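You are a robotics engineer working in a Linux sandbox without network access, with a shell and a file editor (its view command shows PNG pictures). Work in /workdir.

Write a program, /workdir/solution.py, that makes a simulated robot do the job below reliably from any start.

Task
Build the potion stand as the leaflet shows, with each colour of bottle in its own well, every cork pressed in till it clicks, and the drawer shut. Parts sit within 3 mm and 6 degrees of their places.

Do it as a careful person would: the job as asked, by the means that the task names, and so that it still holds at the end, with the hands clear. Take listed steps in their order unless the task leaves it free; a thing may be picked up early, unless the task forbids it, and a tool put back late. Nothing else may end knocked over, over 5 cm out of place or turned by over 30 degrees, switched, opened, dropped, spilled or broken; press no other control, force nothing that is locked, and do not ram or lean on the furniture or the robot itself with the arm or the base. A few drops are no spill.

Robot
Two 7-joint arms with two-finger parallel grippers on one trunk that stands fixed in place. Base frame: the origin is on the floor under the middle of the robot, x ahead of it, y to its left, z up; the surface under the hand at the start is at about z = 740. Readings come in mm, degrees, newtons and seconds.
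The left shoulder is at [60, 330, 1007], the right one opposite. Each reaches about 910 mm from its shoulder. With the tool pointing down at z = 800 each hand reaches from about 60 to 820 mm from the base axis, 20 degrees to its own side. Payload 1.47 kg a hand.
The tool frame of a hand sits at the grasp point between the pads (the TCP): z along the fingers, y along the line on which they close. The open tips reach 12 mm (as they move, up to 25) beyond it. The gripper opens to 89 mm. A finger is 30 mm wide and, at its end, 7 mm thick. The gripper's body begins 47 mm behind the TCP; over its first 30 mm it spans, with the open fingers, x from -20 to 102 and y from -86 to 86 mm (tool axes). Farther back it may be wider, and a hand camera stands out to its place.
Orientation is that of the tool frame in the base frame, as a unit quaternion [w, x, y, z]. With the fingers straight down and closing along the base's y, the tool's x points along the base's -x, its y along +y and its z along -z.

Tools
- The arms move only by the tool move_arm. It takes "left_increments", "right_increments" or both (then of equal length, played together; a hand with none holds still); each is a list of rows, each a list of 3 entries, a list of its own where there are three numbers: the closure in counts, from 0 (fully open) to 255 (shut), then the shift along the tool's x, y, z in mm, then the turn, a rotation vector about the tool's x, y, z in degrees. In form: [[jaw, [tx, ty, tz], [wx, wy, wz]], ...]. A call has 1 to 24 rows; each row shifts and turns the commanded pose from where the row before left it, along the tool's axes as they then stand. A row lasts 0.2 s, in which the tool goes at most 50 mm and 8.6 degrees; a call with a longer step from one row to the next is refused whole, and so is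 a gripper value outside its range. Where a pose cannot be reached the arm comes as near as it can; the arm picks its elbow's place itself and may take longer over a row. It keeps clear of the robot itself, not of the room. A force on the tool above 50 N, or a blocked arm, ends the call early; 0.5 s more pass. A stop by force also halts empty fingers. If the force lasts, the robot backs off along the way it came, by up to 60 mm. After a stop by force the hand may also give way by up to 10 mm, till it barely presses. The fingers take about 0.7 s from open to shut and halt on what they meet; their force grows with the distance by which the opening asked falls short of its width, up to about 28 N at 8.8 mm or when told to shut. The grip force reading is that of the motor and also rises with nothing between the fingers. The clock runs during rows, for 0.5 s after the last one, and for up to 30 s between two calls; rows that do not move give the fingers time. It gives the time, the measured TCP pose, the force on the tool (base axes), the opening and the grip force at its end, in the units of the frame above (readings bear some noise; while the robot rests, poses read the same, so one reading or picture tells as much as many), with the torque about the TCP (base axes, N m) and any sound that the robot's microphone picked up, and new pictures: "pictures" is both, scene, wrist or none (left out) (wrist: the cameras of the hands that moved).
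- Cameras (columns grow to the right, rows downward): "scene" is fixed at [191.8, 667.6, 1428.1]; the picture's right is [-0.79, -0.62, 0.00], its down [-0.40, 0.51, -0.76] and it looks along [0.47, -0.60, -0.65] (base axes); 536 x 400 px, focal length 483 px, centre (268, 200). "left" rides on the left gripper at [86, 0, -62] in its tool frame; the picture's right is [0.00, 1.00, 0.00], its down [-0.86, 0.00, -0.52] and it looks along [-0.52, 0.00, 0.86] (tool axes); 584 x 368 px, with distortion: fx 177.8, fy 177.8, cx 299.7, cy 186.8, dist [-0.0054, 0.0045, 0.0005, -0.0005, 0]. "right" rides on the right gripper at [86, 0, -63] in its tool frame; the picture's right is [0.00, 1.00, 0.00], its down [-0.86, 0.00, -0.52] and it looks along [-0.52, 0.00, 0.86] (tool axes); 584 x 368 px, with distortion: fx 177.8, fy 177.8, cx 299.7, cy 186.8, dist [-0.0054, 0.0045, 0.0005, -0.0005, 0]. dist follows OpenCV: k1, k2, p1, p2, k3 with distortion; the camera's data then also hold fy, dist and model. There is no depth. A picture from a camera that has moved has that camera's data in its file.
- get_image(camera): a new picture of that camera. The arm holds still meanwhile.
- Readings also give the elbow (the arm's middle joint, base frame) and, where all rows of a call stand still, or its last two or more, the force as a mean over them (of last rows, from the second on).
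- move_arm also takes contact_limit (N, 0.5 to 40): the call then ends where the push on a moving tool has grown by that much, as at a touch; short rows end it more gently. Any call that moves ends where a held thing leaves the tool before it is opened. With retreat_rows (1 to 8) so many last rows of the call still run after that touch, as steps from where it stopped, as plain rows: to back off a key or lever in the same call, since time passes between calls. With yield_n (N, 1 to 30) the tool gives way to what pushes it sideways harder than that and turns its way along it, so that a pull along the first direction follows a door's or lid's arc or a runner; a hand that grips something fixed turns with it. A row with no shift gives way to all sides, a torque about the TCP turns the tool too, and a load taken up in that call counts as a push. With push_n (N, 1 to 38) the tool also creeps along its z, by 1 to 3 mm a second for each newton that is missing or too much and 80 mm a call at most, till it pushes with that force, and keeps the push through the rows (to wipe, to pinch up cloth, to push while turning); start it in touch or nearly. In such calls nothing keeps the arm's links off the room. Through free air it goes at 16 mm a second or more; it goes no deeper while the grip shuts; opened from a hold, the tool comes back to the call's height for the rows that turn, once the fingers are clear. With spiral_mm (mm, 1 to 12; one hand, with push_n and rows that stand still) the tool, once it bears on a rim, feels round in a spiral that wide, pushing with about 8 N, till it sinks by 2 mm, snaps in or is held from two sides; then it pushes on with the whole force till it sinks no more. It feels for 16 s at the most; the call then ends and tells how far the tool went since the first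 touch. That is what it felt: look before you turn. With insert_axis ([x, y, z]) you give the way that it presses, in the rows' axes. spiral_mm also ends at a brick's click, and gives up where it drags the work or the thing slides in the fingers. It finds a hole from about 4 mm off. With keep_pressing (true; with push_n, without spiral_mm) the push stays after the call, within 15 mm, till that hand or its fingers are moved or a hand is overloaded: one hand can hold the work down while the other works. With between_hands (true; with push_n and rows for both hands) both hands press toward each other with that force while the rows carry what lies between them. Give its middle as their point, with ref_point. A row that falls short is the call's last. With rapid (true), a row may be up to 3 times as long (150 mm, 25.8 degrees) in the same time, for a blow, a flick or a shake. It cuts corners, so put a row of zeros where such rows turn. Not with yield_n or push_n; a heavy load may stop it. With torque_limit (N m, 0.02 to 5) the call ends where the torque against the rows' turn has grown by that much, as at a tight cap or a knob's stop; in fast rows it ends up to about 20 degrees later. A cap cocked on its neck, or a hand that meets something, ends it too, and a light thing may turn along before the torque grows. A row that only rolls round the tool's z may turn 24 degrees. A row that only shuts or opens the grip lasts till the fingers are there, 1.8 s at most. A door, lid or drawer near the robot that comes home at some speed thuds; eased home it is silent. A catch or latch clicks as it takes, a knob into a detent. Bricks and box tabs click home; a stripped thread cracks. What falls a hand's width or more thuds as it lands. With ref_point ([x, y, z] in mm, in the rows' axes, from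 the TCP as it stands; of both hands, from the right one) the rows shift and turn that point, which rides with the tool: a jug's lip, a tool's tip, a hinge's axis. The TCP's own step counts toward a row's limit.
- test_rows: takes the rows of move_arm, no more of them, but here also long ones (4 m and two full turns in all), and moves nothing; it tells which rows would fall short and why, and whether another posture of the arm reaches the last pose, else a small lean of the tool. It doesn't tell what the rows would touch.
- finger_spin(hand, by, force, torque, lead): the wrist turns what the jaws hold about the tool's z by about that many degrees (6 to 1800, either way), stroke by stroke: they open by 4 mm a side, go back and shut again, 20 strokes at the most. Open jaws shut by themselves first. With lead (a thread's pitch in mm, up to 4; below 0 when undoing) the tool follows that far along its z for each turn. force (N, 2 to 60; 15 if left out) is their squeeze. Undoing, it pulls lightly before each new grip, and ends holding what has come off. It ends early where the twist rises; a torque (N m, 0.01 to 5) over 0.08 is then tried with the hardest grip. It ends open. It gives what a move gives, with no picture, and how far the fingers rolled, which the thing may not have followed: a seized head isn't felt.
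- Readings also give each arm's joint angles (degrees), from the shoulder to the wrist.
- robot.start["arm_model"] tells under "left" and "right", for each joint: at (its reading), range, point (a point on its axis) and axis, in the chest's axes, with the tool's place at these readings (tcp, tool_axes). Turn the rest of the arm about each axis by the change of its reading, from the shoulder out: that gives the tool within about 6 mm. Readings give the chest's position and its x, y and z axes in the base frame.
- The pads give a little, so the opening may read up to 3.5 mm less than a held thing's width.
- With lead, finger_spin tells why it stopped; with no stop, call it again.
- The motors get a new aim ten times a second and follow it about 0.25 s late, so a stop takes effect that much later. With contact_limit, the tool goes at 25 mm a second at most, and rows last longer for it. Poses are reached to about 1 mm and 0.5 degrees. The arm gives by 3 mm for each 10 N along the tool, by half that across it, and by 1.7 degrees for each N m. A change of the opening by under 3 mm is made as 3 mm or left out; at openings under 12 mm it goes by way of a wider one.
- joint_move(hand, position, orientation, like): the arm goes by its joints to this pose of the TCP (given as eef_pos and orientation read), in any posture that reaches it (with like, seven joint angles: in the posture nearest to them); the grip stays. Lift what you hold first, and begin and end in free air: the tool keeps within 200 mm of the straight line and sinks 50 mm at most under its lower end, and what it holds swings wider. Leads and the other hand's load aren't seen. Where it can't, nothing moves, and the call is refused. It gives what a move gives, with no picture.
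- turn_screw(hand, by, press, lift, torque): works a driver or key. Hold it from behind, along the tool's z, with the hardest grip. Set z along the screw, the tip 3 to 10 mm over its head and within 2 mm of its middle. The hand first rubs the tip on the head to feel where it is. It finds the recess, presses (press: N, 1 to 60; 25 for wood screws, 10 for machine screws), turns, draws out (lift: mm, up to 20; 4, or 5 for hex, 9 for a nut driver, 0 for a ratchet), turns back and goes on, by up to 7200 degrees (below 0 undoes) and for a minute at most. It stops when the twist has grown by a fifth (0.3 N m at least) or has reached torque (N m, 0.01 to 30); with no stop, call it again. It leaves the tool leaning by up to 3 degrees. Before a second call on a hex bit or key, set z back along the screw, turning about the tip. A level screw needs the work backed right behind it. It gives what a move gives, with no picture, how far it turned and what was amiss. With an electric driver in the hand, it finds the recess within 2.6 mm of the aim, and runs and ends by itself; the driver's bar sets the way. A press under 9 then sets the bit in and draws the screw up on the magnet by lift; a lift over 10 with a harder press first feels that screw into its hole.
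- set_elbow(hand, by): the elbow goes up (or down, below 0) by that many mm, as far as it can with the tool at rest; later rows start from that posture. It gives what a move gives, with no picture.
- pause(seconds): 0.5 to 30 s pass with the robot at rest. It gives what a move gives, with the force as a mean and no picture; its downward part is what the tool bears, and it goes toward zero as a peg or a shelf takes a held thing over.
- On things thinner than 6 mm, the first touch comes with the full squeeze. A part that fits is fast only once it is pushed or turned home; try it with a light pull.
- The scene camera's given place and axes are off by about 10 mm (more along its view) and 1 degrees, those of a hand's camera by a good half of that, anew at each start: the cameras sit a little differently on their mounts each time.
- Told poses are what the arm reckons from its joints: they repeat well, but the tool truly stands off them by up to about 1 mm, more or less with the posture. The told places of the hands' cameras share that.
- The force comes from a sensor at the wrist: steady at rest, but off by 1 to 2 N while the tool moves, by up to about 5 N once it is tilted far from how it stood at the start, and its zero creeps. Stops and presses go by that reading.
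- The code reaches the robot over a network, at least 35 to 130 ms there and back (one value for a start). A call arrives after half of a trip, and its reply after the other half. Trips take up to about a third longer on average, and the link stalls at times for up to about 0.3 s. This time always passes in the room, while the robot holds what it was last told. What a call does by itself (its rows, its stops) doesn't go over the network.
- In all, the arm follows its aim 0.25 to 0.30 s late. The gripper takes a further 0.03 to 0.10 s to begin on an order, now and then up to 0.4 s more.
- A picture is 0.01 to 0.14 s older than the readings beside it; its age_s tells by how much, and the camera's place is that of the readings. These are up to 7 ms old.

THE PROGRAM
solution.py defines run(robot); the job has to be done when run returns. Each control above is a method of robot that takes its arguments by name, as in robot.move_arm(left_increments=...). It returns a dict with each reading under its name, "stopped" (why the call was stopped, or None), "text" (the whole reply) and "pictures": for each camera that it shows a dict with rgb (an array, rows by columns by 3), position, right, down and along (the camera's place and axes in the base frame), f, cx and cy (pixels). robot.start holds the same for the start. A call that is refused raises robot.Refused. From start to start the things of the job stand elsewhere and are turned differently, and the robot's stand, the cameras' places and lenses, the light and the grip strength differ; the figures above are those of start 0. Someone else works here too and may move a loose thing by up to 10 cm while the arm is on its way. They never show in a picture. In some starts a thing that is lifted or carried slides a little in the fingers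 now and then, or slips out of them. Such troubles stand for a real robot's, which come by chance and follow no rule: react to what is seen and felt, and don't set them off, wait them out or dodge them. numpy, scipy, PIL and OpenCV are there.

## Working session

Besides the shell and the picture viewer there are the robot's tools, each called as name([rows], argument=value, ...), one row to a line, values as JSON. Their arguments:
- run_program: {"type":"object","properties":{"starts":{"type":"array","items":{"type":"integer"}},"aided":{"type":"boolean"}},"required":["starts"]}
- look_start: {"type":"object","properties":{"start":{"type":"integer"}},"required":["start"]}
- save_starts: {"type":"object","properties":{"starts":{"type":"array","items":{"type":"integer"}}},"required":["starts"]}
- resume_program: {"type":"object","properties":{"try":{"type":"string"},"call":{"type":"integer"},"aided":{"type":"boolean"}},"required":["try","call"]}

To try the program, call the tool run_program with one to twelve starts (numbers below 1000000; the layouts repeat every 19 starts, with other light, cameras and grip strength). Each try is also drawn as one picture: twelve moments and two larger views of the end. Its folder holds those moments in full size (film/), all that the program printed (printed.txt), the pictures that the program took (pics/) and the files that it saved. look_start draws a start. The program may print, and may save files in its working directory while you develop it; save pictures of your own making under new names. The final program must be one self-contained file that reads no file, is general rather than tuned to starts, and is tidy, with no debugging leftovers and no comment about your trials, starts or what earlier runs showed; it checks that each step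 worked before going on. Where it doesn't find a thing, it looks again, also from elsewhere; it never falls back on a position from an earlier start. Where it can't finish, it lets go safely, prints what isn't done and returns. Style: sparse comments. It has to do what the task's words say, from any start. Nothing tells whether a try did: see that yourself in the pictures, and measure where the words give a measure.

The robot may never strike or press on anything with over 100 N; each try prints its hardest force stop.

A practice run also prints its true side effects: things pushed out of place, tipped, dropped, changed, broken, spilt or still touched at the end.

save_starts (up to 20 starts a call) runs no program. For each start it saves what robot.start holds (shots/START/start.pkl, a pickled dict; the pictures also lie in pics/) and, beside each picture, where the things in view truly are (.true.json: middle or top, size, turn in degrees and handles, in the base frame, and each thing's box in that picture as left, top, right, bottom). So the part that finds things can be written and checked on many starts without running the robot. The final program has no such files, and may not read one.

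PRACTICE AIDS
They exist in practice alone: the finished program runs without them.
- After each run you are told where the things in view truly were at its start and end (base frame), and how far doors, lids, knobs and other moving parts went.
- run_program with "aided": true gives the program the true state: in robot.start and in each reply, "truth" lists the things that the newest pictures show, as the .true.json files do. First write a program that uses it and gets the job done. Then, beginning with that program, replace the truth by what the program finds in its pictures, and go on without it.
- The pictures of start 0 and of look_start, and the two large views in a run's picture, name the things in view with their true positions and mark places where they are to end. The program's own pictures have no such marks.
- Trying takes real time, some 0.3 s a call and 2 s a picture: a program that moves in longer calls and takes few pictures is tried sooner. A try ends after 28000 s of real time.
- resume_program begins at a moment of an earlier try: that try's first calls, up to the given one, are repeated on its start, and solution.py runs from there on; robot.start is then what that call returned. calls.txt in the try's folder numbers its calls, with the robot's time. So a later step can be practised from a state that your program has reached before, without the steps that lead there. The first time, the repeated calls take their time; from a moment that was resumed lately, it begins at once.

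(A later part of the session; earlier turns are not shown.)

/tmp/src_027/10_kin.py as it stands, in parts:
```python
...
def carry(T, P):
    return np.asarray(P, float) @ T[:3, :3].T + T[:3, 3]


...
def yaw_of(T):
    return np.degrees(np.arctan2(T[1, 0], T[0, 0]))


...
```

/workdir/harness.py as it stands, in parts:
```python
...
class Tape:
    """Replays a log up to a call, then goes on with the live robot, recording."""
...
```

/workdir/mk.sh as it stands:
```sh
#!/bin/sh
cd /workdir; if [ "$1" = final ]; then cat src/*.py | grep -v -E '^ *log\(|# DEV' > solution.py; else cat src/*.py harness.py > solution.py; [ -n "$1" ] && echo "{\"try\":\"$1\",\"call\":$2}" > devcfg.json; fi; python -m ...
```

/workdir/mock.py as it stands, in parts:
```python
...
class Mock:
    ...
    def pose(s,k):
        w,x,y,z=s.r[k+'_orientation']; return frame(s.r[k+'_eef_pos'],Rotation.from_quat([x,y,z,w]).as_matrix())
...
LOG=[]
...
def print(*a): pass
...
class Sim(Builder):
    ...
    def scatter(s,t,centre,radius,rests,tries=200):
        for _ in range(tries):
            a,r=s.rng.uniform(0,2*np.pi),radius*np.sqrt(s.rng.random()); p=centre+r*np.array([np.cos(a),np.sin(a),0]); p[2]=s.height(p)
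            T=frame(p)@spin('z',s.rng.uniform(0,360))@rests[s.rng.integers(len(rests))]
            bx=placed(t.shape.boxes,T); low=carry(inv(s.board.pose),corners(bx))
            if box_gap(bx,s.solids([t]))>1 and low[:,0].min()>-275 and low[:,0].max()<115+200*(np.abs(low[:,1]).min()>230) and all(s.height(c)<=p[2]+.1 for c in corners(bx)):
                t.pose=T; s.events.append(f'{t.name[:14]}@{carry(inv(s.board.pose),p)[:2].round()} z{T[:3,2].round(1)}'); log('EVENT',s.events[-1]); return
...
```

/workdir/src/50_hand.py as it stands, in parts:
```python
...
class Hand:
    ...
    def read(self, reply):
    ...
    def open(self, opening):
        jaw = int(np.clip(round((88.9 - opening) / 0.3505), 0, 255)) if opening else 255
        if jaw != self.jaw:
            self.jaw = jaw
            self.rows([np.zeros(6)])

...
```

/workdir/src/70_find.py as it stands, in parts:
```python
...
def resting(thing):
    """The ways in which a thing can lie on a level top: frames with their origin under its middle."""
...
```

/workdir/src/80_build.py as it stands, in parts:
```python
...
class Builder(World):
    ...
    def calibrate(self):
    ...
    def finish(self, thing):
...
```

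```bash
cd /workdir && cat src/70_find.py src/72_hunt.py
```

```text
# ---------------------------------------------------------------- finding things

FIXED = [1e-3] * 6
BRASS = (0.25, -1.0)
ON_END, OVER, FLAT = spin("y", 90), spin("x", 180), spin("x", 90)
RESTS = {BOTTLE: [np.eye(4), ON_END], CORK: [ON_END, OVER, np.eye(4)], DRAWER: [np.eye(4), OVER, ON_END],
         SIDE: [FLAT, inv(FLAT)], SIGN: [ON_END, inv(ON_END)],
         LOWER_SHELF: [np.eye(4), OVER, ON_END, inv(ON_END)], UPPER_SHELF: [np.eye(4), OVER, ON_END, inv(ON_END)]}


def sweep(views, shape, seeds, half, step, others=joined(), most=200):
    """Slides each seed pose over a level grid; the best pose of each with its score, best first."""
    line = np.arange(-half, half + 0.1, step)
    grid = np.array([(x, y, 0) for x in line for y in line])
    found = []
    for seed in seeds:
        score, total = 0.0, 4.0
        for view in views:
            P, _, normal, _, weight = view.outline(shape, seed, others, most)
            if len(P):
                score, total = score + view.match(P + grid[:, None], normal, weight), total + weight.sum()
        if total > 4:
            found.append((np.max(score) / total, moved(seed, grid[np.argmax(score)])))
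    return sorted(found, key=lambda f: -f[0])


def finger_fit(hand, picture):
    view = View(picture, hand.mount, joined(), (0.05, 0.03))
    return Fit(finger_edges(hand.opening), hand.pose, FIXED, views=[view])


def align_camera(hand, fingers):
    """Where the camera really sits, from the outlines of its own fingers."""
    views = [f.views[0] for f in fingers]
    best = -1.0
    line = np.arange(-21, 22, 3.0)
    grid = np.array(list(product(line, repeat=3)))
    score = 0
    for f, view in zip(fingers, views):
        P, _, normal, _, weight = view.outline(f.shape, f.pose)
        score = score + view.match(P - (grid @ view.told[:3, :3].T)[:, None], normal, weight)
    for start in grid[np.argsort(-score)[:6]]:
        hand.mount.x = np.r_[start, 0, 0, 0]
        Problem(views, fingers, mounts=True).solve((4, 3, 2, 1.5))
        support = np.mean([f.support for f in fingers])
        if support > best:
            best, x = support, hand.mount.x
    hand.mount.x = x
    return best


def find_board(views, table):
    seeds = [shift(x, y, table + MAT_THICKNESS) @ spin("z", a)
             for x, y, a in product(range(330, 800, 80), range(-240, 250, 80), range(-12, 13, 3))]
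    best = None
    for _, seed in sweep(views, BOARD, seeds, 40, 8, most=300)[:6]:
        fit = Fit(BOARD, seed, [8, 8, 4, 0.2, 0.2, 2])
        fit.scatter(views)
        for view in views:
            view.wobble = Unknown([1, 1, 1, 0.6, 0.6, 0.6])
        Problem(views, [fit]).solve((5, 4, 3, 2, 1.5))
        if best is None or fit.support > best.support:
            best = fit
    return best


def likeness(rgb, white, tint):
    """From 0 to 1, how well colours agree with a tint: (red, blue) against green, as logarithms over the mat's."""
    light = np.log((np.maximum(rgb, 0) + 6) / (white + 6))
    chroma, size = light[..., ::2] - light[..., 1:2], np.linalg.norm(tint)
    along = chroma @ unit(tint)
    aside = chroma @ (unit(tint)[::-1] * (1, -1))
    return np.clip(2.5 * along / size - 0.75, 0, 1) * np.exp(-(aside / (0.06 + 0.15 * np.abs(along))) ** 2)


def resting(thing):
    """The ways in which a thing can lie on a level top: frames with their origin under its middle."""
    poses = []
    for R in RESTS[thing.shape]:
        P = corners(placed(thing.shape.boxes, R))
        middle = (P.min(0) + P.max(0)) / 2
        poses.append(shift(-middle[0], -middle[1], -P[:, 2].min()) @ R)
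    return poses


class Search:
    """Finds loose things in a set of views: first by colour, seen from above, then by their edges."""

    STEP = 2.5

    def __init__(self, world, views, centre, half):
        self.world, self.views, self.fits = world, views, {}
        n = int(half / self.STEP)
        self.grid = patch(span(centre[0], n * self.STEP), span(centre[1], n * self.STEP), self.STEP - 1e-6)
        self.grid = self.grid.reshape(2 * n + 1, -1, 3)

    @cached_property
    def maps(self):
        """Each view laid onto a plane just over the mat, with the weight that its cells have."""
        P = self.grid.reshape(-1, 3) + (self.world.board.pose[2, 3] + 4.5) * UP
        out = []
        for view in self.views:
            weight = np.clip((460 - np.linalg.norm(P - view.pose[:3, 3], axis=1)) / 250, 0, 1) ** 2
            near = np.nonzero(weight)[0]
            weight[near] *= view.shows(P[near], grown(self.world.solids(), 1.5))
            uv = np.float32(view.project(P)).reshape(*self.grid.shape[:2], 2)
            top = cv2.remap(view.image, uv, None, cv2.INTER_LINEAR, borderMode=cv2.BORDER_REPLICATE)
            out.append((top, np.float32(weight).reshape(top.shape[:2]), view.white))
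        return out

    def spots(self, thing):
        """The likeliest places of a thing on the bench, by its colour."""
        size = np.sort(np.ptp(corners(thing.shape.boxes), axis=0))[1] / self.STEP
        heat = total = 0.0
        for top, weight, white in self.maps:
            like = likeness(top, white, thing.tint)
            if thing.shape is CORK:
                plain = cv2.medianBlur(np.uint8(np.clip(top, 0, 255)), 15)
                odd = np.linalg.norm(np.log((top + 6) / (plain + 6.0)), axis=2)
                like = like * np.clip(odd / 0.4 - 0.15, 0, 1)
            heat = heat + np.sqrt(cv2.GaussianBlur(np.float32(like * (weight > 0)), (0, 0), size / 3)) * weight
            total = total + weight
        heat = np.float32(heat / (total + 0.1))
        if thing.shape is CORK:
            heat -= 0.7 * np.maximum(*[cv2.morphologyEx(heat, cv2.MORPH_OPEN, np.ones(k)) for k in ((1, 19), (19, 1))])
        peaks = np.argwhere((heat == cv2.dilate(heat, np.ones((int(size) | 1,) * 2))) & (heat > 0.2))
        spots = [(heat[i, j], self.grid[i, j] + self.world.height(self.grid[i, j]) * UP) for i, j in peaks]
        others = self.world.solids([thing, *self.world.nudgeable(thing)])
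        return sorted([s for s in spots if point_gaps(s[1][None] + 4.5 * UP, others).min() > 1], key=lambda s: -s[0])[:12]

    def nearest(self, p, others):
        views = [v for v in self.views if v.shows(p[None] + 10 * UP, others, 8)[0]]
        return sorted(views, key=lambda v: np.linalg.norm(v.pose[:3, 3] - p))

    def fit(self, thing, p):
        """The best fit of a bottle or cork that rests near a point."""
        others = grown(self.world.solids([thing]), 1)
        views, size = self.nearest(p, others)[:4], np.ptp(corners(thing.shape.boxes), axis=0).max()
        seeds = [frame(p) @ spin("z", a) @ rest for rest in resting(thing)
                 for a in range(0, 360, 360 if abs(rest[2, 2]) > 0.9 else 20)]
        fits = [Fit(thing.shape, seed, [3, 3, 2, 4, 4, 10], views=views)
                for _, seed in sweep(views, thing.shape, seeds, 2 + size / 3, 1.5 + size / 80, others)[:5]]
        for fit in fits:
            Problem(views, [fit], others, steady=True).solve()
        return max(fits, key=lambda f: f.support, default=None)

    def on_bench(self, thing):
        best, merit, others = None, 0.0, self.world.solids([thing, *self.world.nudgeable(thing)])
        for heat, p in self.spots(thing):
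            if heat > merit:
                key = thing.shape, *p
                if key not in self.fits:
                    self.fits[key] = self.fit(thing, p)
                fit = self.fits[key]
                if (fit and fit.support > 0.48 and fit.seen > 30 and heat * fit.support > merit
                        and box_gap(placed(thing.shape.boxes, fit.pose), others) > -2.5):
                    best, merit = fit, heat * fit.support
        return best

    def anywhere(self, thing):
        places = [] if thing.pose is None else [thing.pose[:3, 3] * (1, 1, 0) + self.world.board.pose[2, 3] * UP]
        for _, p in self.spots(thing):
            if len(places) < 4 and all(np.linalg.norm(p - other) > 90 for other in places):
                places.append(p)
        for p in places:
            views = self.nearest(p, joined())[:5]
            fit = Hunt(self.world, views, thing).run(p, 120) if len(views) > 1 else None
            if fit:
                return fit
        return None

    def find(self, thing, perched=False):
        """Gives a thing its pose if it is there; says whether it was."""
        fit = self.on_bench(thing) if thing.shape in ROUND and not perched else self.anywhere(thing)
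        if fit:
            twins = [fit.pose, fit.pose @ spin("z", 180)][:1 + (thing.shape in (*SHELVES, SIGN))]
            thing.pose, thing.lost = min(twins, key=lambda T: thing.pose is None or gap(T, thing.pose)[1]), False
            for cork in self.world.nudgeable(thing):
                cork.lost = box_gap(cork.boxes(), thing.boxes()) < -2.5
            log("found", thing.name, fit.pose[:3, 3], fit.pose[:3, 2], fit.support)
        return fit is not None


class Hunt:
    """Finds a thing that may lie anyhow, or on other things: random poses climb on its colour and its edges."""

    def __init__(self, world, views, thing):
        self.world, self.views, self.thing, self.rng = world, views, thing, np.random.default_rng(len(views))
        self.others = world.solids([thing])
        boxes = thing.shape.boxes
        inside = boxes[self.rng.choice(len(boxes), 400, p=boxes[:, 4].prod(1) / boxes[:, 4].prod(1).sum())]
        inside = inside[:, 3] + np.einsum("ni,nij->nj", self.rng.uniform(-1, 1, (400, 3)) * inside[:, 4], inside[:, :3])
        self.middle = inside.mean(0)
        self.body, self.hull = inside[:24] - self.middle, corners(boxes) - self.middle
        pick = self.rng.permutation(len(thing.shape.samples))[:400 if thing.shape in ROUND else 130]
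        self.samples = thing.shape.samples[pick] - np.outer((1, 0, 0, 0), self.middle)
        self.creases = thing.shape.styles[pick, 0] == 0
        self.clues = [self.clue(view) for view in views]

    def clue(self, view):
        """In cells of 4 pixels: how deep the view goes, and how much more like the thing it is than expected."""
        v, u = np.mgrid[1.5:view.size[1]:4, 1.5:view.size[0]:4]
        eye, rays = view.pose[:3, 3], view.rays(np.c_[u.ravel(), v.ravel()])
        depth, mat = (first_hit(eye, rays, boxes).reshape(u.shape) for boxes in
                      (joined(view.blockers, self.others), box(*MAT_SPAN, (-1, 0), self.world.board.pose)))
        like = cv2.resize(np.float32(likeness(view.image, view.white, self.thing.tint)), u.shape[::-1],
                          interpolation=cv2.INTER_AREA)
        return view, depth, like - (mat >= depth) * np.quantile(like[mat >= depth], 0.7)

    def tinted(self, P):
        total = 0.0
        for view, depth, like in self.clues:
            C = carry(inv(view.pose), P)
            cell, shown = self.cells(view, view.pixels(C), C, depth)
            total = total + np.where(shown, like[cell[0] // 4, cell[1] // 4], 0.15)
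        return total / len(self.clues)

    @staticmethod
    def cells(view, uv, C, depth):
        u, v = np.moveaxis(np.clip(uv + 0.5, 0, view.size - 1).astype(int), -1, 0)
        inside = (u > 0) & (v > 0) & (u < view.size[0] - 1) & (v < view.size[1] - 1)
        return (v, u), inside & (C[..., 2] > 20) & (C[..., 2] < depth[v // 4, u // 4] + 3)

    def score(self, R, p, count):
        """For the middle at p; count is how many edge samples are used."""
        if len(p) > 1500:
            return np.concatenate([self.score(R[i:i + 1500], p[i:i + 1500], count) for i in range(0, len(p), 1500)])
        S, match, seen = self.samples[:count], 0.0, 0.15 * count * len(self.views)
        for view, depth, _ in self.clues if count else ():
            T = inv(view.pose)
            axes, origin = (T[:3, :3] @ R).transpose(0, 2, 1), carry(T, p)[:, None]
            C = S[:, 0] @ axes + origin
            uv = view.pixels(C)
            along = view.pixels(C + S[:, 1] @ axes) - uv
            eye = -(axes * origin).sum(2)
            first, second = (eye @ S[:, k].T > (S[:, k] * S[:, 0]).sum(1) for k in (2, 3))
            cell, shown = self.cells(view, uv, C, depth)
            shown &= (first ^ second) | (first & self.creases[:count])
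            direction = (np.rint(np.arctan2(along[..., 1], along[..., 0]) * 8 / np.pi).astype(int) + 4) % 8
            match, seen = match + (view.nearness[direction, cell[0], cell[1]] * shown).sum(1, dtype=float), seen + shown.sum(1)
        low = (R[:, 2] @ self.hull.T).min(1) + p[:, 2] - self.world.board.pose[2, 3]
        colour = self.tinted(self.body @ R.transpose(0, 2, 1) + p[:, None]).mean(1)
        return match / (seen + 1e-9) + 0.4 * colour + np.minimum(low + 8, 0) / 50 - np.maximum(low - 20, 0) / 800

    def guesses(self, centre, half, n):
        """Turned as it was last or as it can rest, give or take a tilt, or anyhow; placed where its colour shows."""
        rng, ground = self.rng, self.world.board.pose[2, 3]
        P = np.concatenate([patch(span(centre[0], half), span(centre[1], half), 5, ground + z) for z in range(0, 110, 6)])
        weight = np.maximum(self.tinted(P), 0.05) ** 4 * np.exp((ground - P[:, 2]) / 40)
        p = P[rng.choice(len(P), n, p=weight / weight.sum())] + rng.normal(size=(n, 3)) * 4
        rests = rng.choice(RESTS[self.thing.shape] + [np.eye(4)], n)[:, :3, :3]
        R = Rotation.from_rotvec(rng.uniform(0, 2 * np.pi, (n, 1)) * UP).as_matrix() @ rests
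        if self.thing.pose is not None:
            R[::5] = self.thing.pose[:3, :3]
        return Rotation.from_rotvec(rng.normal(size=(n, 3)) * rng.choice((0.08, 0.2, 0.7), (n, 1))).as_matrix() @ R, p

    def climb(self, R, p, reach, count):
        """Each pose takes the best of some random steps, turning about some point of the thing."""
        k, size = 24, np.linalg.norm(self.hull, axis=1).max()
        steps = self.rng.normal(size=(len(p), k, 2, 3)) * reach * (self.rng.random((len(p), k, 2, 3)) < 0.5)
        steps[:, 0] = 0
        S = R[:, None] @ Rotation.from_rotvec(steps[:, :, 0].reshape(-1, 3) * 1.5 / size).as_matrix().reshape(-1, k, 3, 3)
        pivots = self.samples[self.rng.integers(0, len(self.samples), (len(p), k)), 0, :, None]
        q = p[:, None] + ((R[:, None] - S) @ pivots + R[:, None] @ steps[:, :, 1, :, None])[..., 0]
        score = self.score(S.reshape(-1, 3, 3), q.reshape(-1, 3), count).reshape(-1, k)
        best = np.arange(len(p)), score.argmax(1)
        return S[best], q[best], score[best]

    def merit(self, fit):
        """How much speaks for a fit; only the colour of the drawer's knob tells its front from its back."""
        boxes, evidence = placed(fit.shape.boxes, fit.pose), (fit.support - 0.45) * fit.seen
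        if fit.shape is DRAWER:
            knob = boxes[-1:, 3]
            for view in self.views:
                if view.shows(knob, joined(self.others, boxes[:-4]))[0]:
                    u, v = np.rint(view.project(knob[0])).astype(int)
                    evidence += 60 * (likeness(view.image[v - 1:v + 2, u - 1:u + 2], view.white, BRASS).mean() - 0.25)
        firm = self.world.obstacles([self.thing, self.world.board, *self.world.nudgeable(self.thing)])
        return evidence if box_gap(boxes, firm) > -3.5 else -np.inf

    def fitted(self, pose):
        fit = Fit(self.thing.shape, pose, [3, 3, 3, 4, 4, 4], frame(carry(pose, self.middle)))
        Problem(self.views, [fit], grown(self.others, 1), steady=True).solve()
        return fit

    def run(self, centre, half):
        R, p = self.guesses(centre, half, 60000)
        for count, keep, crowd in (0, 20000, 1000), (len(self.samples) // 3, 600, 25):
            order = np.argsort(-self.score(R, p, count))
            cells = p[order] // 30 @ (1e4, 1e2, 1)
            best = order[np.sort(np.concatenate([np.nonzero(cells == c)[0][:crowd] for c in np.unique(cells)]))[:keep]]
            R, p = R[best], p[best]
        for keep, reach, share in (240, 6, 3), (100, 4.5, 2), (50, 4, 1), (24, 3, 1), (8, 1.5, 1):
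            for _ in range(1200 // len(p) + 1 if len(p) > 100 else 8):
                R, p, score = self.climb(R, p, reach, len(self.samples) // share)
            order = np.argsort(-score)
            R, p = R[order], p[order]
            close = (np.linalg.norm(p - p[:, None], axis=2) < 5) & (np.einsum("aij,bij->ab", R, R) > 2.97)
            best = np.nonzero(~np.tril(close, -1).any(1))[0][:keep]
            R, p = R[best], p[best]
        best = max([self.fitted(frame(b, a) @ frame(-self.middle)) for a, b in zip(R, p)], key=self.merit)
        centre = frame((0, 0, self.middle[2] + (self.hull[:, 2].min() + self.hull[:, 2].max()) / 2))
        flips = [best.pose @ centre @ spin(axis, 180) @ inv(centre) for axis in "xyz"]
        best = max([best, *map(self.fitted, flips + [best.pose])], key=self.merit)
        log("hunt", best.pose[:3, 3], best.pose[:3, 2], best.support, best.seen, self.merit(best))
        return best if best.support > 0.57 and self.merit(best) > 0.4 * np.ptp(self.hull, axis=0).max() else None
```

```bash
cd /workdir && cat t65.py; cat mock.py; cat ed.py
```

```text
__name__='x'
exec(open('mock.py').read())
# bottles lying near the stand
rng=np.random.default_rng(int(sys.argv[1])); kind=sys.argv[2]
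for i in range(int(sys.argv[3])):
    k=int(rng.integers(19)); b=Sim(k,i,0); b.rng=rng
    th=(b.bottles if kind=='b' else b.corks)[int(rng.integers(5))]
    for o in b.parts[:b.parts.index(th)]: o.pose,o.lost,o.placed,o.done=b.base.pose@o.seat,False,True,True
    b.scatter(th,carry(b.base.pose,(-30,40,0)),130,resting(th)[1:] if kind=='b' else resting(th)[:1]); LOG.clear(); t0=time.time()
    b.finish(th)
    _bi.print(k,b.events[0][-42:],f'{time.time()-t0:.0f}s',th.done,[l[0] for l in LOG if l[0] in ('set down','drag')][:5],list({str(l[1])[:30] for l in LOG if l[0]=='TROUBLE'}),flush=True)
"""Planning-only simulation: python mock.py seed0 seed1 [chaos]"""
exec(open('/workdir/d.py').read())
RUNS={0:'027_start19',1:'025_start1',2:'027_start21',3:'026_start22',4:'027_start23',5:'026_start24',6:'027_start25',7:'027_start26',8:'027_start27',9:'026_start28',10:'027_start29',11:'025_start11',12:'025_start12',13:'026_start32',14:'027_start52',15:'025_start15',16:'026_start35',17:'026_start36',18:'026_start37'}
def layout(k):
    f=f'/tmp/layout{k}.pkl'
    if not os.path.exists(f):
        S=[s for s in states(RUNS[k]) if s['kind']=='look' and not any(l for _,_,l,_ in s['post'])][0]
        with open(f'/workdir/runs/{RUNS[k]}/log.pkl','rb') as g: st=_unpack(pickle.load(g))
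        pickle.dump((st,S['post']),open(f,'wb'))
    return pickle.load(open(f,'rb'))
class Mock:
    Refused=_Refused
    def __init__(s,start):
        s.start=start; s.r={k:v for k,v in start.items() if k!='pictures'}; s.r['text']=''; s.width={'left':0,'right':0}; s.calls=0; s.short=0
        s.ch={k:Chain(start,k) for k in s.width}
    def pose(s,k):
        w,x,y,z=s.r[k+'_orientation']; return frame(s.r[k+'_eef_pos'],Rotation.from_quat([x,y,z,w]).as_matrix())
    def put(s,k,T,q):
        x,y,z,w=Rotation.from_matrix(T[:3,:3]).as_quat(); s.r[k+'_orientation']=[w,x,y,z]; s.r[k+'_eef_pos']=T[:3,3]; s.r[k+'_joint angles']=q
    def move_arm(s,**kw):
        k='left' if 'left_increments' in kw else 'right'; T=s.pose(k); q=np.array(s.r[k+'_joint angles']); s.calls+=1
        for jaw,t,w in kw[k+'_increments']:
            T=T@twist(np.r_[t,w])
            if any(t) or any(w):
                Q,ok=s.ch[k].solve(T,q,margin=0); q=Q[0]
                if not ok[0]: T=s.ch[k].forward(q)[0][0]; s.short+=1; break
        if jaw<255: s.width[k]=0
        s.r[k+'_opening']=max(s.width[k],88.9-.3505*jaw,0); s.put(k,T,q); return dict(s.r)
    def joint_move(s,hand,position,orientation,like):
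        w,x,y,z=orientation; s.calls+=1; s.put(hand,frame(position,Rotation.from_quat([x,y,z,w]).as_matrix()),np.array(like)); return dict(s.r)
    def pause(s,**kw): return dict(s.r)
LOG=[]
def log(*a):
    LOG.append(a)
    if VERBOSE and a[0] not in ('peck','closed','short','sits','watch','pushed'): _bi.print('   ',*[x.round(1) if isinstance(x,np.ndarray) else x for x in a])
def print(*a): pass
VERBOSE=False
class Sim(Builder):
    def __init__(s,k,seed,chaos):
        start,state=layout(k); super().__init__(Mock(start)); s.rng=np.random.default_rng(seed); s.chaos=chaos; s.events=[]
        for t,(nm,p,l,pl) in zip(s.things,state): t.pose,t.lost=p,l
    def calibrate(s): pass
    def take_stock(s): pass
    def look(s,h): return None
    def scatter(s,t,centre,radius,rests,tries=200):
        for _ in range(tries):
            a,r=s.rng.uniform(0,2*np.pi),radius*np.sqrt(s.rng.random()); p=centre+r*np.array([np.cos(a),np.sin(a),0]); p[2]=s.height(p)
            T=frame(p)@spin('z',s.rng.uniform(0,360))@rests[s.rng.integers(len(rests))]
            bx=placed(t.shape.boxes,T); low=carry(inv(s.board.pose),corners(bx))
            if box_gap(bx,s.solids([t]))>1 and low[:,0].min()>-275 and low[:,0].max()<115+200*(np.abs(low[:,1]).min()>230) and all(s.height(c)<=p[2]+.1 for c in corners(bx)):
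                t.pose=T; s.events.append(f'{t.name[:14]}@{carry(inv(s.board.pose),p)[:2].round()} z{T[:3,2].round(1)}'); log('EVENT',s.events[-1]); return
    def confirm(s,t,view):
        if s.rng.random()<s.chaos and (t.shape in ROUND or t is s.drawer):
            rest=max(resting(t),key=lambda R:R[2,:3]@t.pose[2,:3])
            s.scatter(t,corners(t.boxes()).mean(0),100,[rest]); t.lost=True; raise Trouble(f'{t.name} moved')
    def seek(s,t): t.lost=False
    def grasp(s,t,st,c,o):
        op=st.hand.open
        def open_(w):
            if w==0: s.robot.width[st.hand.side]=st.grip.width
            op(w)
        st.hand.open=open_
        try: super().grasp(t,st,c,o)
        finally: del st.hand.open
    def pick(s,t,st):
        super().pick(t,st); h=st.hand
        if t.shape in ROUND:
            k=1 if t.shape is CORK else .5; e=s.rng.normal(size=6)*np.array([.6,.2,.6,.5,2.2,.5])*k; A=shift(z=tip_reach(h.width)-5)
            s.slide=A@twist(e)@inv(A)
        else: s.slide=np.eye(4)
        if s.rng.random()<s.chaos*.7:
            h.let_go(); s.robot.width[h.side]=0; h.rows([np.zeros(6)]); t.lost=True
            c=corners(t.boxes()).mean(0); c=c+(s.target(t)[:3,3]-c)*s.rng.random()**2
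            s.scatter(t,c,70,resting(t)); raise Trouble(f'{t.name} dropped')
    def fit_part(s,V,t,o):
        class f: support=0; pose=t.pose
        return f
    def measure(s,t):
        h=s.holder(t)
        if h: h.grip=s.slide@h.grip; s.slide=np.eye(4); t.pose=h.pose@h.grip
        else: t.pose=s.target(t)
        return True
    def watch(s,*a,**k):
        if WATCH: super().watch(*a,**k)
    def deep_enough(s,*a): return True
    def shove(s,*a): super().shove(*a); return True
    def set_down(s,st):
        t=st.hand.load; super().set_down(st); t.pose=st.at
        if t.shape is CORK and -.95<t.pose[2,2]<-.3:
            a=np.degrees(np.arctan2(t.pose[1,2],t.pose[0,2])); p=t.pose[:3,3].copy(); p[2]=s.height(p); t.pose=frame(p)@spin('z',a)@resting(t)[0]
    def drag(s,t):
        ok=super().drag(t)
        if ok:
            t.pose=moved(t.pose,[l for l in LOG if l[0]=='drag'][-1][4]); c=corners(t.boxes()); t.pose=moved(t.pose,(max(map(s.height,c))-c[:,2].min())*UP)
        return ok
WATCH=False
def one(seed,chaos,k=None):
    k=seed%19 if k is None else k; LOG.clear(); t0=time.time(); b=Sim(k,seed,chaos)
    try: b.build(); err=''
    except Exception: err=_tb.format_exc()[-500:]
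    tr=[str(l[1]) for l in LOG if l[0]=='TROUBLE' and not str(l[1]).endswith(('moved','dropped'))]
    nd=[t.name for t in b.parts if not t.done]
    _bi.print(seed,'L%d'%k,f'{time.time()-t0:.0f}s','calls',b.robot.calls,'short',b.robot.short,'ev',len(b.events),{w:sum(l[0]==w for l in LOG) for w in ('set down','drag','hand over') if any(l[0]==w for l in LOG)},'NOT DONE %s %s'%(nd[:2],b.events) if nd else 'ok',list(dict.fromkeys(tr))[:4] or '',err,flush=True)
    return b
if __name__=='__main__' and len(sys.argv)>2:
    VERBOSE='v' in sys.argv; WATCH='w' in sys.argv
    for seed in range(int(sys.argv[1]),int(sys.argv[2])): one(seed,float(sys.argv[3]) if len(sys.argv)>3 else 0)
def sub(f,a,b,n=1):
    s=open(f).read(); assert s.count(a)>=1,(f,a); assert n==0 or s.count(a)==n,(f,a,s.count(a)); open(f,'w').write(s.replace(a,b))
K,S,V,KIT,H,W,F,HU,P,B=['/workdir/src/'+x for x in ('10_kin.py','20_shape.py','30_view.py','40_kit.py','50_hand.py','60_world.py','70_find.py','72_hunt.py','75_plan.py','80_build.py')]
```

```bash
cd /workdir && ./mk.sh && cat > t66.py <<'EOF'
__name__='x'
exec(open('mock.py').read())
rng=np.random.default_rng(int(sys.argv[1])); kind=sys.argv[2]
for i in range(int(sys.argv[3])):
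    k=int(rng.integers(19)); b=Sim(k,i,0); b.rng=rng
    th=(b.bottles if kind=='b' else b.corks)[int(rng.integers(5))]
    for o in b.parts[:b.parts.index(th)]: o.pose,o.lost,o.placed,o.done=b.base.pose@o.seat,False,True,True
    b.scatter(th,carry(b.base.pose,(-30,40,0)),130,resting(th)[1:] if kind=='b' else resting(th)[:1]); LOG.clear(); t0=time.time()
    VERBOSE = i==int(sys.argv[3])-1
    if VERBOSE: th.tries=22
    b.finish(th)
    _bi.print(k,b.events[0][-42:],f'{time.time()-t0:.0f}s',th.done,[l[0] for l in LOG if l[0] in ('set down','drag')][:5],list({str(l[1])[:30] for l in LOG if l[0]=='TROUBLE'}),flush=True)
EOF
OMP_NUM_THREADS=1 timeout 500 python t66.py 1 b 6
```

```text
8 een bottle@[-158.   54.] z[ 1.  -0.2  0. ] 5s True ['set down'] []
4 green bottle@[-37. 159.] z[-1.  -0.1  0. ] 3s True ['set down'] []
15 red bottle@[-132.  -22.] z[-0.1 -1.   0. ] 2s True [] []
17 green bottle@[83. 21.] z[ 0.3 -1.   0. ] 0s False [] ['no grip for the green bottle']
13 red bottle@[-132.  -31.] z[-0.4 -0.9  0. ] 1s True [] []
    pick cork of the yellow bottle l tilt0 az101 cam0.0 room1.1 +9
    set down l tilt0 az-90 cam0.0 room1.9 +9 [523.4 190.1 752.9]
    pick cork of the blue bottle l tilt45 az-149 cam0.7 room2.3 +16
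    set down l tilt45 az45 cam0.7 room1.7 +9 [419.3  54.6 752.8]
    roam left False False
    pick cork of the yellow bottle l tilt0 az-90 cam0.0 room1.9 +16
    set down l tilt0 az-90 cam0.0 room1.9 +9 [523.4 190.1 752.9]
    pick cork of the yellow bottle l tilt0 az-90 cam0.0 room1.9 +16
    set down l tilt0 az-90 cam0.0 room1.9 +9 [523.4 190.1 752.9]
17 red bottle@[-130.  116.] z[0.3 1.  0. ] 17s False ['set down', 'set down', 'set down', 'set down'] []
```

```bash
cd /workdir; ls shots; ls runs | tr '\n' ' '; cat d.py
```

```text
0
1
10
11
12
13
14
15
16
17
18
2
3
4
5
6
7
8
9
002_start1 003_start8 004_start8 005_start4 006_start4 007_start4 008_start0 008_start13 008_start5 008_start7 009_start0 009_start13 009_start5 009_start7 010_start5 011_start5 012_start5 013_start4 013_start9 014_start9 015_start9 016_start1 016_start4 017_start1 017_start2 017_start3 017_start4 018_start2 018_start4 019_start10 019_start2 019_start6 020_start0 020_start2 020_start3 020_start5 020_start7 020_start8 021_start3 022_start3 023_start3 024_start1 024_start11 024_start12 024_start13 024_start14 024_start15 024_start16 024_start17 024_start18 024_start9 025_start1 025_start11 025_start12 025_start13 025_start14 025_start15 025_start9 026_start22 026_start24 026_start28 026_start32 026_start33 026_start35 026_start36 026_start37 027_start19 027_start21 027_start23 027_start25 027_start26 027_start27 027_start29 027_start52 028_start1 028_start12 028_start16 028_start19 028_start21 028_start29 028_start5 028_start9 """All dev helpers in one namespace: exec(open('d.py').read())"""
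exec(open('/workdir/dev.py').read())
exec(compile(open('/workdir/harness.py').read(),'harness.py','exec'))
import io,contextlib,os
def stock(path,fresh=False):
    path='/workdir/runs/'+path; c=path+'/stock.pkl'; b=Builder(Tape(None,path))
    if fresh or not os.path.exists(c):
        b.calibrate(); V=b.take_stock()
        pickle.dump(([(t.pose,t.lost) for t in b.things],[(h.mount.x,h.white) for h in b.hands]),open(c,'wb'))
    P,H=pickle.load(open(c,'rb'))[-2:]
    for t,p in zip(b.things,P): t.pose,t.lost=p
    for h,p in zip(b.hands,H): h.mount.x,h.white=getattr(p[0],'x',p[0]),p[1]
    return b
def replay(path,upto=None,quiet=True):
    """Replays a run up to a call; returns the Builder and the views taken."""
    seen=[]; keep=[]
    o1,o2=World.look,Builder.__init__
    def look(s,h): v=o1(s,h); seen.append(v); v.n=s.robot.n; return v
    def init(s,r): keep.append(s); o2(s,r)
    World.look,Builder.__init__=look,init
    try:
        with contextlib.redirect_stdout(io.StringIO() if quiet else sys.stdout): _run(Tape(None,'/workdir/runs/'+path,upto))
    except (EndOfLog,Trouble) as e: print(e)
    World.look,Builder.__init__=o1,o2
    return keep[0],seen
_logs={}
def getlog(path):
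    if path not in _logs: _logs[path]=_load('/workdir/runs/'+path)
    return _logs[path]
def states(path):
    out=[]
    with open(f'/workdir/runs/{path}/states.pkl','rb') as f:
        while True:
            try: out.append(pickle.load(f))
            except Exception: return out
def at(path,n,when='post',kind=None):
    """Builder, thing and views at the last measure/look up to call n."""
    S=[s for s in states(path) if s['n']<=n and kind in (None,s['kind'])][-1]; L=getlog(path); n=S['n']
    class R: start=_unpack(L[0]); Refused=_Refused
    b=Builder(R); by={t.name:t for t in b.things}
    for t,(nm,p,l,pl) in zip(b.things,S[when]): t.pose,t.lost,t.placed,t.done=p,l,pl,pl
    for h,(p,q,o,m,ld,w),wh in zip(b.hands,S['hands'],S['white']):
        h.pose,h.aimed,h.q,h.opening,h.mount.x,h.width,h.white=p,p,q,o,m,w,wh
        if ld: h.load,h.grip=by[ld],inv(p)@by[ld].pose
    V=[]
    for k,w in zip((n-1,n),S['wob']) if S['kind']=='measure' else [(n,np.zeros(6))]:
        h=getattr(b,L[k][1]['camera'])
        v=View(_unpack(L[k][2])['pictures'][h.side],h.mount,joined(h.own_blockers(h.pose),grown(b.other(h).solid(),1))); v.white=h.white
        if when=='post': v.wobble.x=w
        V.append(v)
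    return b,by.get(S['thing']),V
```

```bash
cd /workdir && cat > t67.py <<'EOF'
exec(open('/workdir/d.py').read())
import glob
oa,ob=align_camera,find_board
for p in sorted(glob.glob('runs/02[678]_*'))[int(sys.argv[1])::2]:
    out=[]
    def align_camera(h,f): r=oa(h,f); out.append(round(r,2)); return r
    def find_board(v,t): r=ob(v,t); out.extend([round(r.support,2),int(r.seen),r.pose[:3,3].round(),round(yaw_of(r.pose),1)]); return r
    T=Tape(None,p,14); b=Builder(T); b.calibrate(); _bi.print(p[5:],*out,[h.pose[:3,3].round() for h in b.hands],flush=True)
EOF
(OMP_NUM_THREADS=1 python t67.py 0 > o1.txt 2>&1 &  OMP_NUM_THREADS=1 python t67.py 1 > o2.txt 2>&1; wait); cat o1.txt o2.txt | sed 's/array//g'; grep -h "stock" runs/02[678]_*/trace.txt | cut -c1-80
```

```text
026_start22 0.78 0.74 0.81 1246 [507.  25. 746.] -4.6 [([ 403.,  228., 1080.]), ([ 430., -170., 1028.])]
026_start28 0.73 0.76 0.83 1220 [495. -18. 746.] 0.3 [([ 429.,  173., 1058.]), ([ 378., -103., 1075.])]
026_start33 0.8 0.78 0.85 1200 [601.  86. 746.] 1.7 [([ 543.,  338., 1011.]), ([ 376., -106., 1095.])]
026_start36 0.8 0.8 0.8 1059 [587.  51. 746.] -0.5 [([ 399.,  234., 1053.]), ([ 435., -159., 1066.])]
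027_start19 0.79 0.82 0.84 912 [674.  22. 746.] 2.8 [([ 408.,  218., 1082.]), ([ 455.,  -83., 1051.])]
027_start23 0.76 0.8 0.8 1025 [633.  23. 746.] 0.1 [([439., 304., 995.]), ([ 456.,  -80., 1048.])]
027_start26 0.84 0.73 0.82 965 [664. -58. 746.] -1.5 [([ 442.,  138., 1040.]), ([ 436., -234., 1041.])]
027_start29 0.71 0.72 0.84 1026 [556.  28. 746.] 1.1 [([ 383.,  260., 1075.]), ([ 372., -123., 1093.])]
028_start1 0.83 0.8 0.81 1093 [ 577. -105.  746.] 2.0 [([ 440.,  143., 1064.]), ([ 415., -205., 1033.])]
028_start16 0.79 0.83 0.81 1269 [ 537. -119.  746.] -0.7 [([ 443.,  133., 1043.]), ([ 456., -295., 1046.])]
028_start21 0.79 0.76 0.82 1292 [ 479. -121.  746.] 1.1 [([ 387.,   55., 1097.]), ([ 377., -268., 1088.])]
028_start5 0.82 0.75 0.82 1186 [528.  71. 746.] -1.5 [([ 436.,  308., 1018.]), ([ 379.,  -98., 1066.])]
026_start24 0.8 0.77 0.83 1211 [528.  71. 746.] -1.4 [([ 428.,  334., 1010.]), ([ 390.,  -33., 1046.])]
026_start32 0.78 0.74 0.83 1358 [490.  -7. 746.] -0.2 [([ 422.,  190., 1034.]), ([ 439., -146., 1001.])]
026_start35 0.75 0.68 0.82 1086 [ 537. -119.  746.] -0.7 [([ 384.,   72., 1062.]), ([ 545., -320., 1001.])]
026_start37 0.79 0.77 0.81 1151 [510. -87. 746.] 2.2 [([444., 131., 997.]), ([ 584., -322., 1010.])]
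027_start21 0.8 0.76 0.81 1291 [ 479. -121.  746.] 1.2 [([ 387.,   55., 1097.]), ([ 377., -268., 1088.])]
027_start25 0.71 0.75 0.78 1186 [610. -65. 746.] -1.0 [([ 440.,  142., 1015.]), ([ 515., -226., 1003.])]
027_start27 0.82 0.82 0.83 870 [441. -63. 746.] 0.7 [([554., 239., 996.]), ([ 474., -246.,  990.])]
027_start52 0.75 0.81 0.84 1081 [601.  87. 746.] 1.7 [([ 393.,  245., 1086.]), ([ 448., -116., 1057.])]
028_start12 0.79 0.75 0.83 1007 [625. -14. 745.] 1.8 [([ 440.,  144., 1025.]), ([ 411., -212., 1042.])]
028_start19 0.79 0.81 0.84 916 [674.  22. 746.] 2.8 [([ 408.,  218., 1082.]), ([ 455.,  -83., 1051.])]
028_start29 0.72 0.72 0.84 1025 [556.  28. 746.] 1.1 [([ 383.,  260., 1075.]), ([ 372., -123., 1093.])]
028_start9 0.77 0.81 0.81 1149 [496. -18. 746.] 0.1 [([464., 282., 990.]), ([ 596., -242.,  995.])]
[104 140s] stock [0.85, 0.87, 0.78, 0.73, 0.92, 0.9, 0.8] [507.5  25.1 745.8]
[89 124s] stock [0.85, 0.86, 0.82, 0.84, 0.9, 0.91, 0.83] [528.7  72.  745.6]
[99 136s] stock [0.88, 0.92, 0.81, 0.87, 0.93, 0.92, 0.85] [495.4 -17.9 745.8]
[102 144s] stock [0.87, 0.94, 0.79, 0.87, 0.94, 0.94, 0.86] [490.4  -6.8 746. ]
[96 130s] stock [0.9, 0.87, 0.77, 0.79, 0.89, 0.84, 0.74] [601.4  87.3 746. ]
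[98 136s] stock [0.85, 0.91, 0.77, 0.82, 0.85, 0.88, 0.74] [ 536.8 -119.   746. 
[114 172s] stock [0.86, 0.89, 0.8, 0.78, 0.85, 0.85, 0.72] [587.7  51.8 745.5]
[97 138s] stock [0.86, 0.86, 0.84, 0.83, 0.92, 0.91, 0.82] [510.4 -86.9 746.2]
[104 152s] stock [0.87, 0.9, 0.87, 0.82, 0.94, 0.91, 0.85] [675.3  22.7 746.3]
[109 150s] stock [0.88, 0.91, 0.81, 0.81, 0.88, 0.91, 0.81] [ 479.6 -120.8  745.
[108 152s] stock [0.87, 0.89, 0.85, 0.82, 0.86, 0.86, 0.74] [632.8  23.  745.9]
[98 133s] stock [0.85, 0.91, 0.83, 0.86, 0.92, 0.92, 0.83] [611.  -65.2 746.3]
[101 142s] stock [0.86, 0.91, 0.79, 0.82, 0.88, 0.92, 0.79] [663.6 -56.9 745.8]
[98 137s] stock [0.88, 0.89, 0.77, 0.83, 0.87, 0.88, 0.82] [440.5 -63.2 745.7]
[97 132s] stock [0.87, 0.9, 0.79, 0.84, 0.92, 0.9, 0.78] [555.6  29.2 745.7]
[103 138s] stock [0.89, 0.9, 0.88, 0.84, 0.89, 0.88, 0.81] [601.1  87.  746.1]
[109 157s] stock [0.86, 0.89, 0.82, 0.84, 0.89, 0.9, 0.77] [ 577.3 -103.7  745.6
[103 140s] stock [0.89, 0.91, 0.89, 0.86, 0.94, 0.93, 0.83] [625.4 -13.2 745.4]
[104 144s] stock [0.86, 0.89, 0.8, 0.75, 0.84, 0.82, 0.77] [ 536.9 -118.5  746.1
[103 150s] stock [0.87, 0.9, 0.88, 0.81, 0.94, 0.91, 0.84] [675.3  22.6 746.3]
[109 152s] stock [0.88, 0.92, 0.81, 0.81, 0.89, 0.91, 0.81] [ 479.6 -120.8  746.
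[97 125s] stock [0.87, 0.9, 0.79, 0.84, 0.92, 0.9, 0.78] [555.6  29.2 745.7]
[112 162s] stock [0.86, 0.86, 0.82, 0.76, 0.85, 0.88, 0.77] [528.6  72.  745.6]
[97 128s] stock [0.83, 0.84, 0.67, 0.81, 0.86, 0.83, 0.75] [495.  -17.9 745.5]
```

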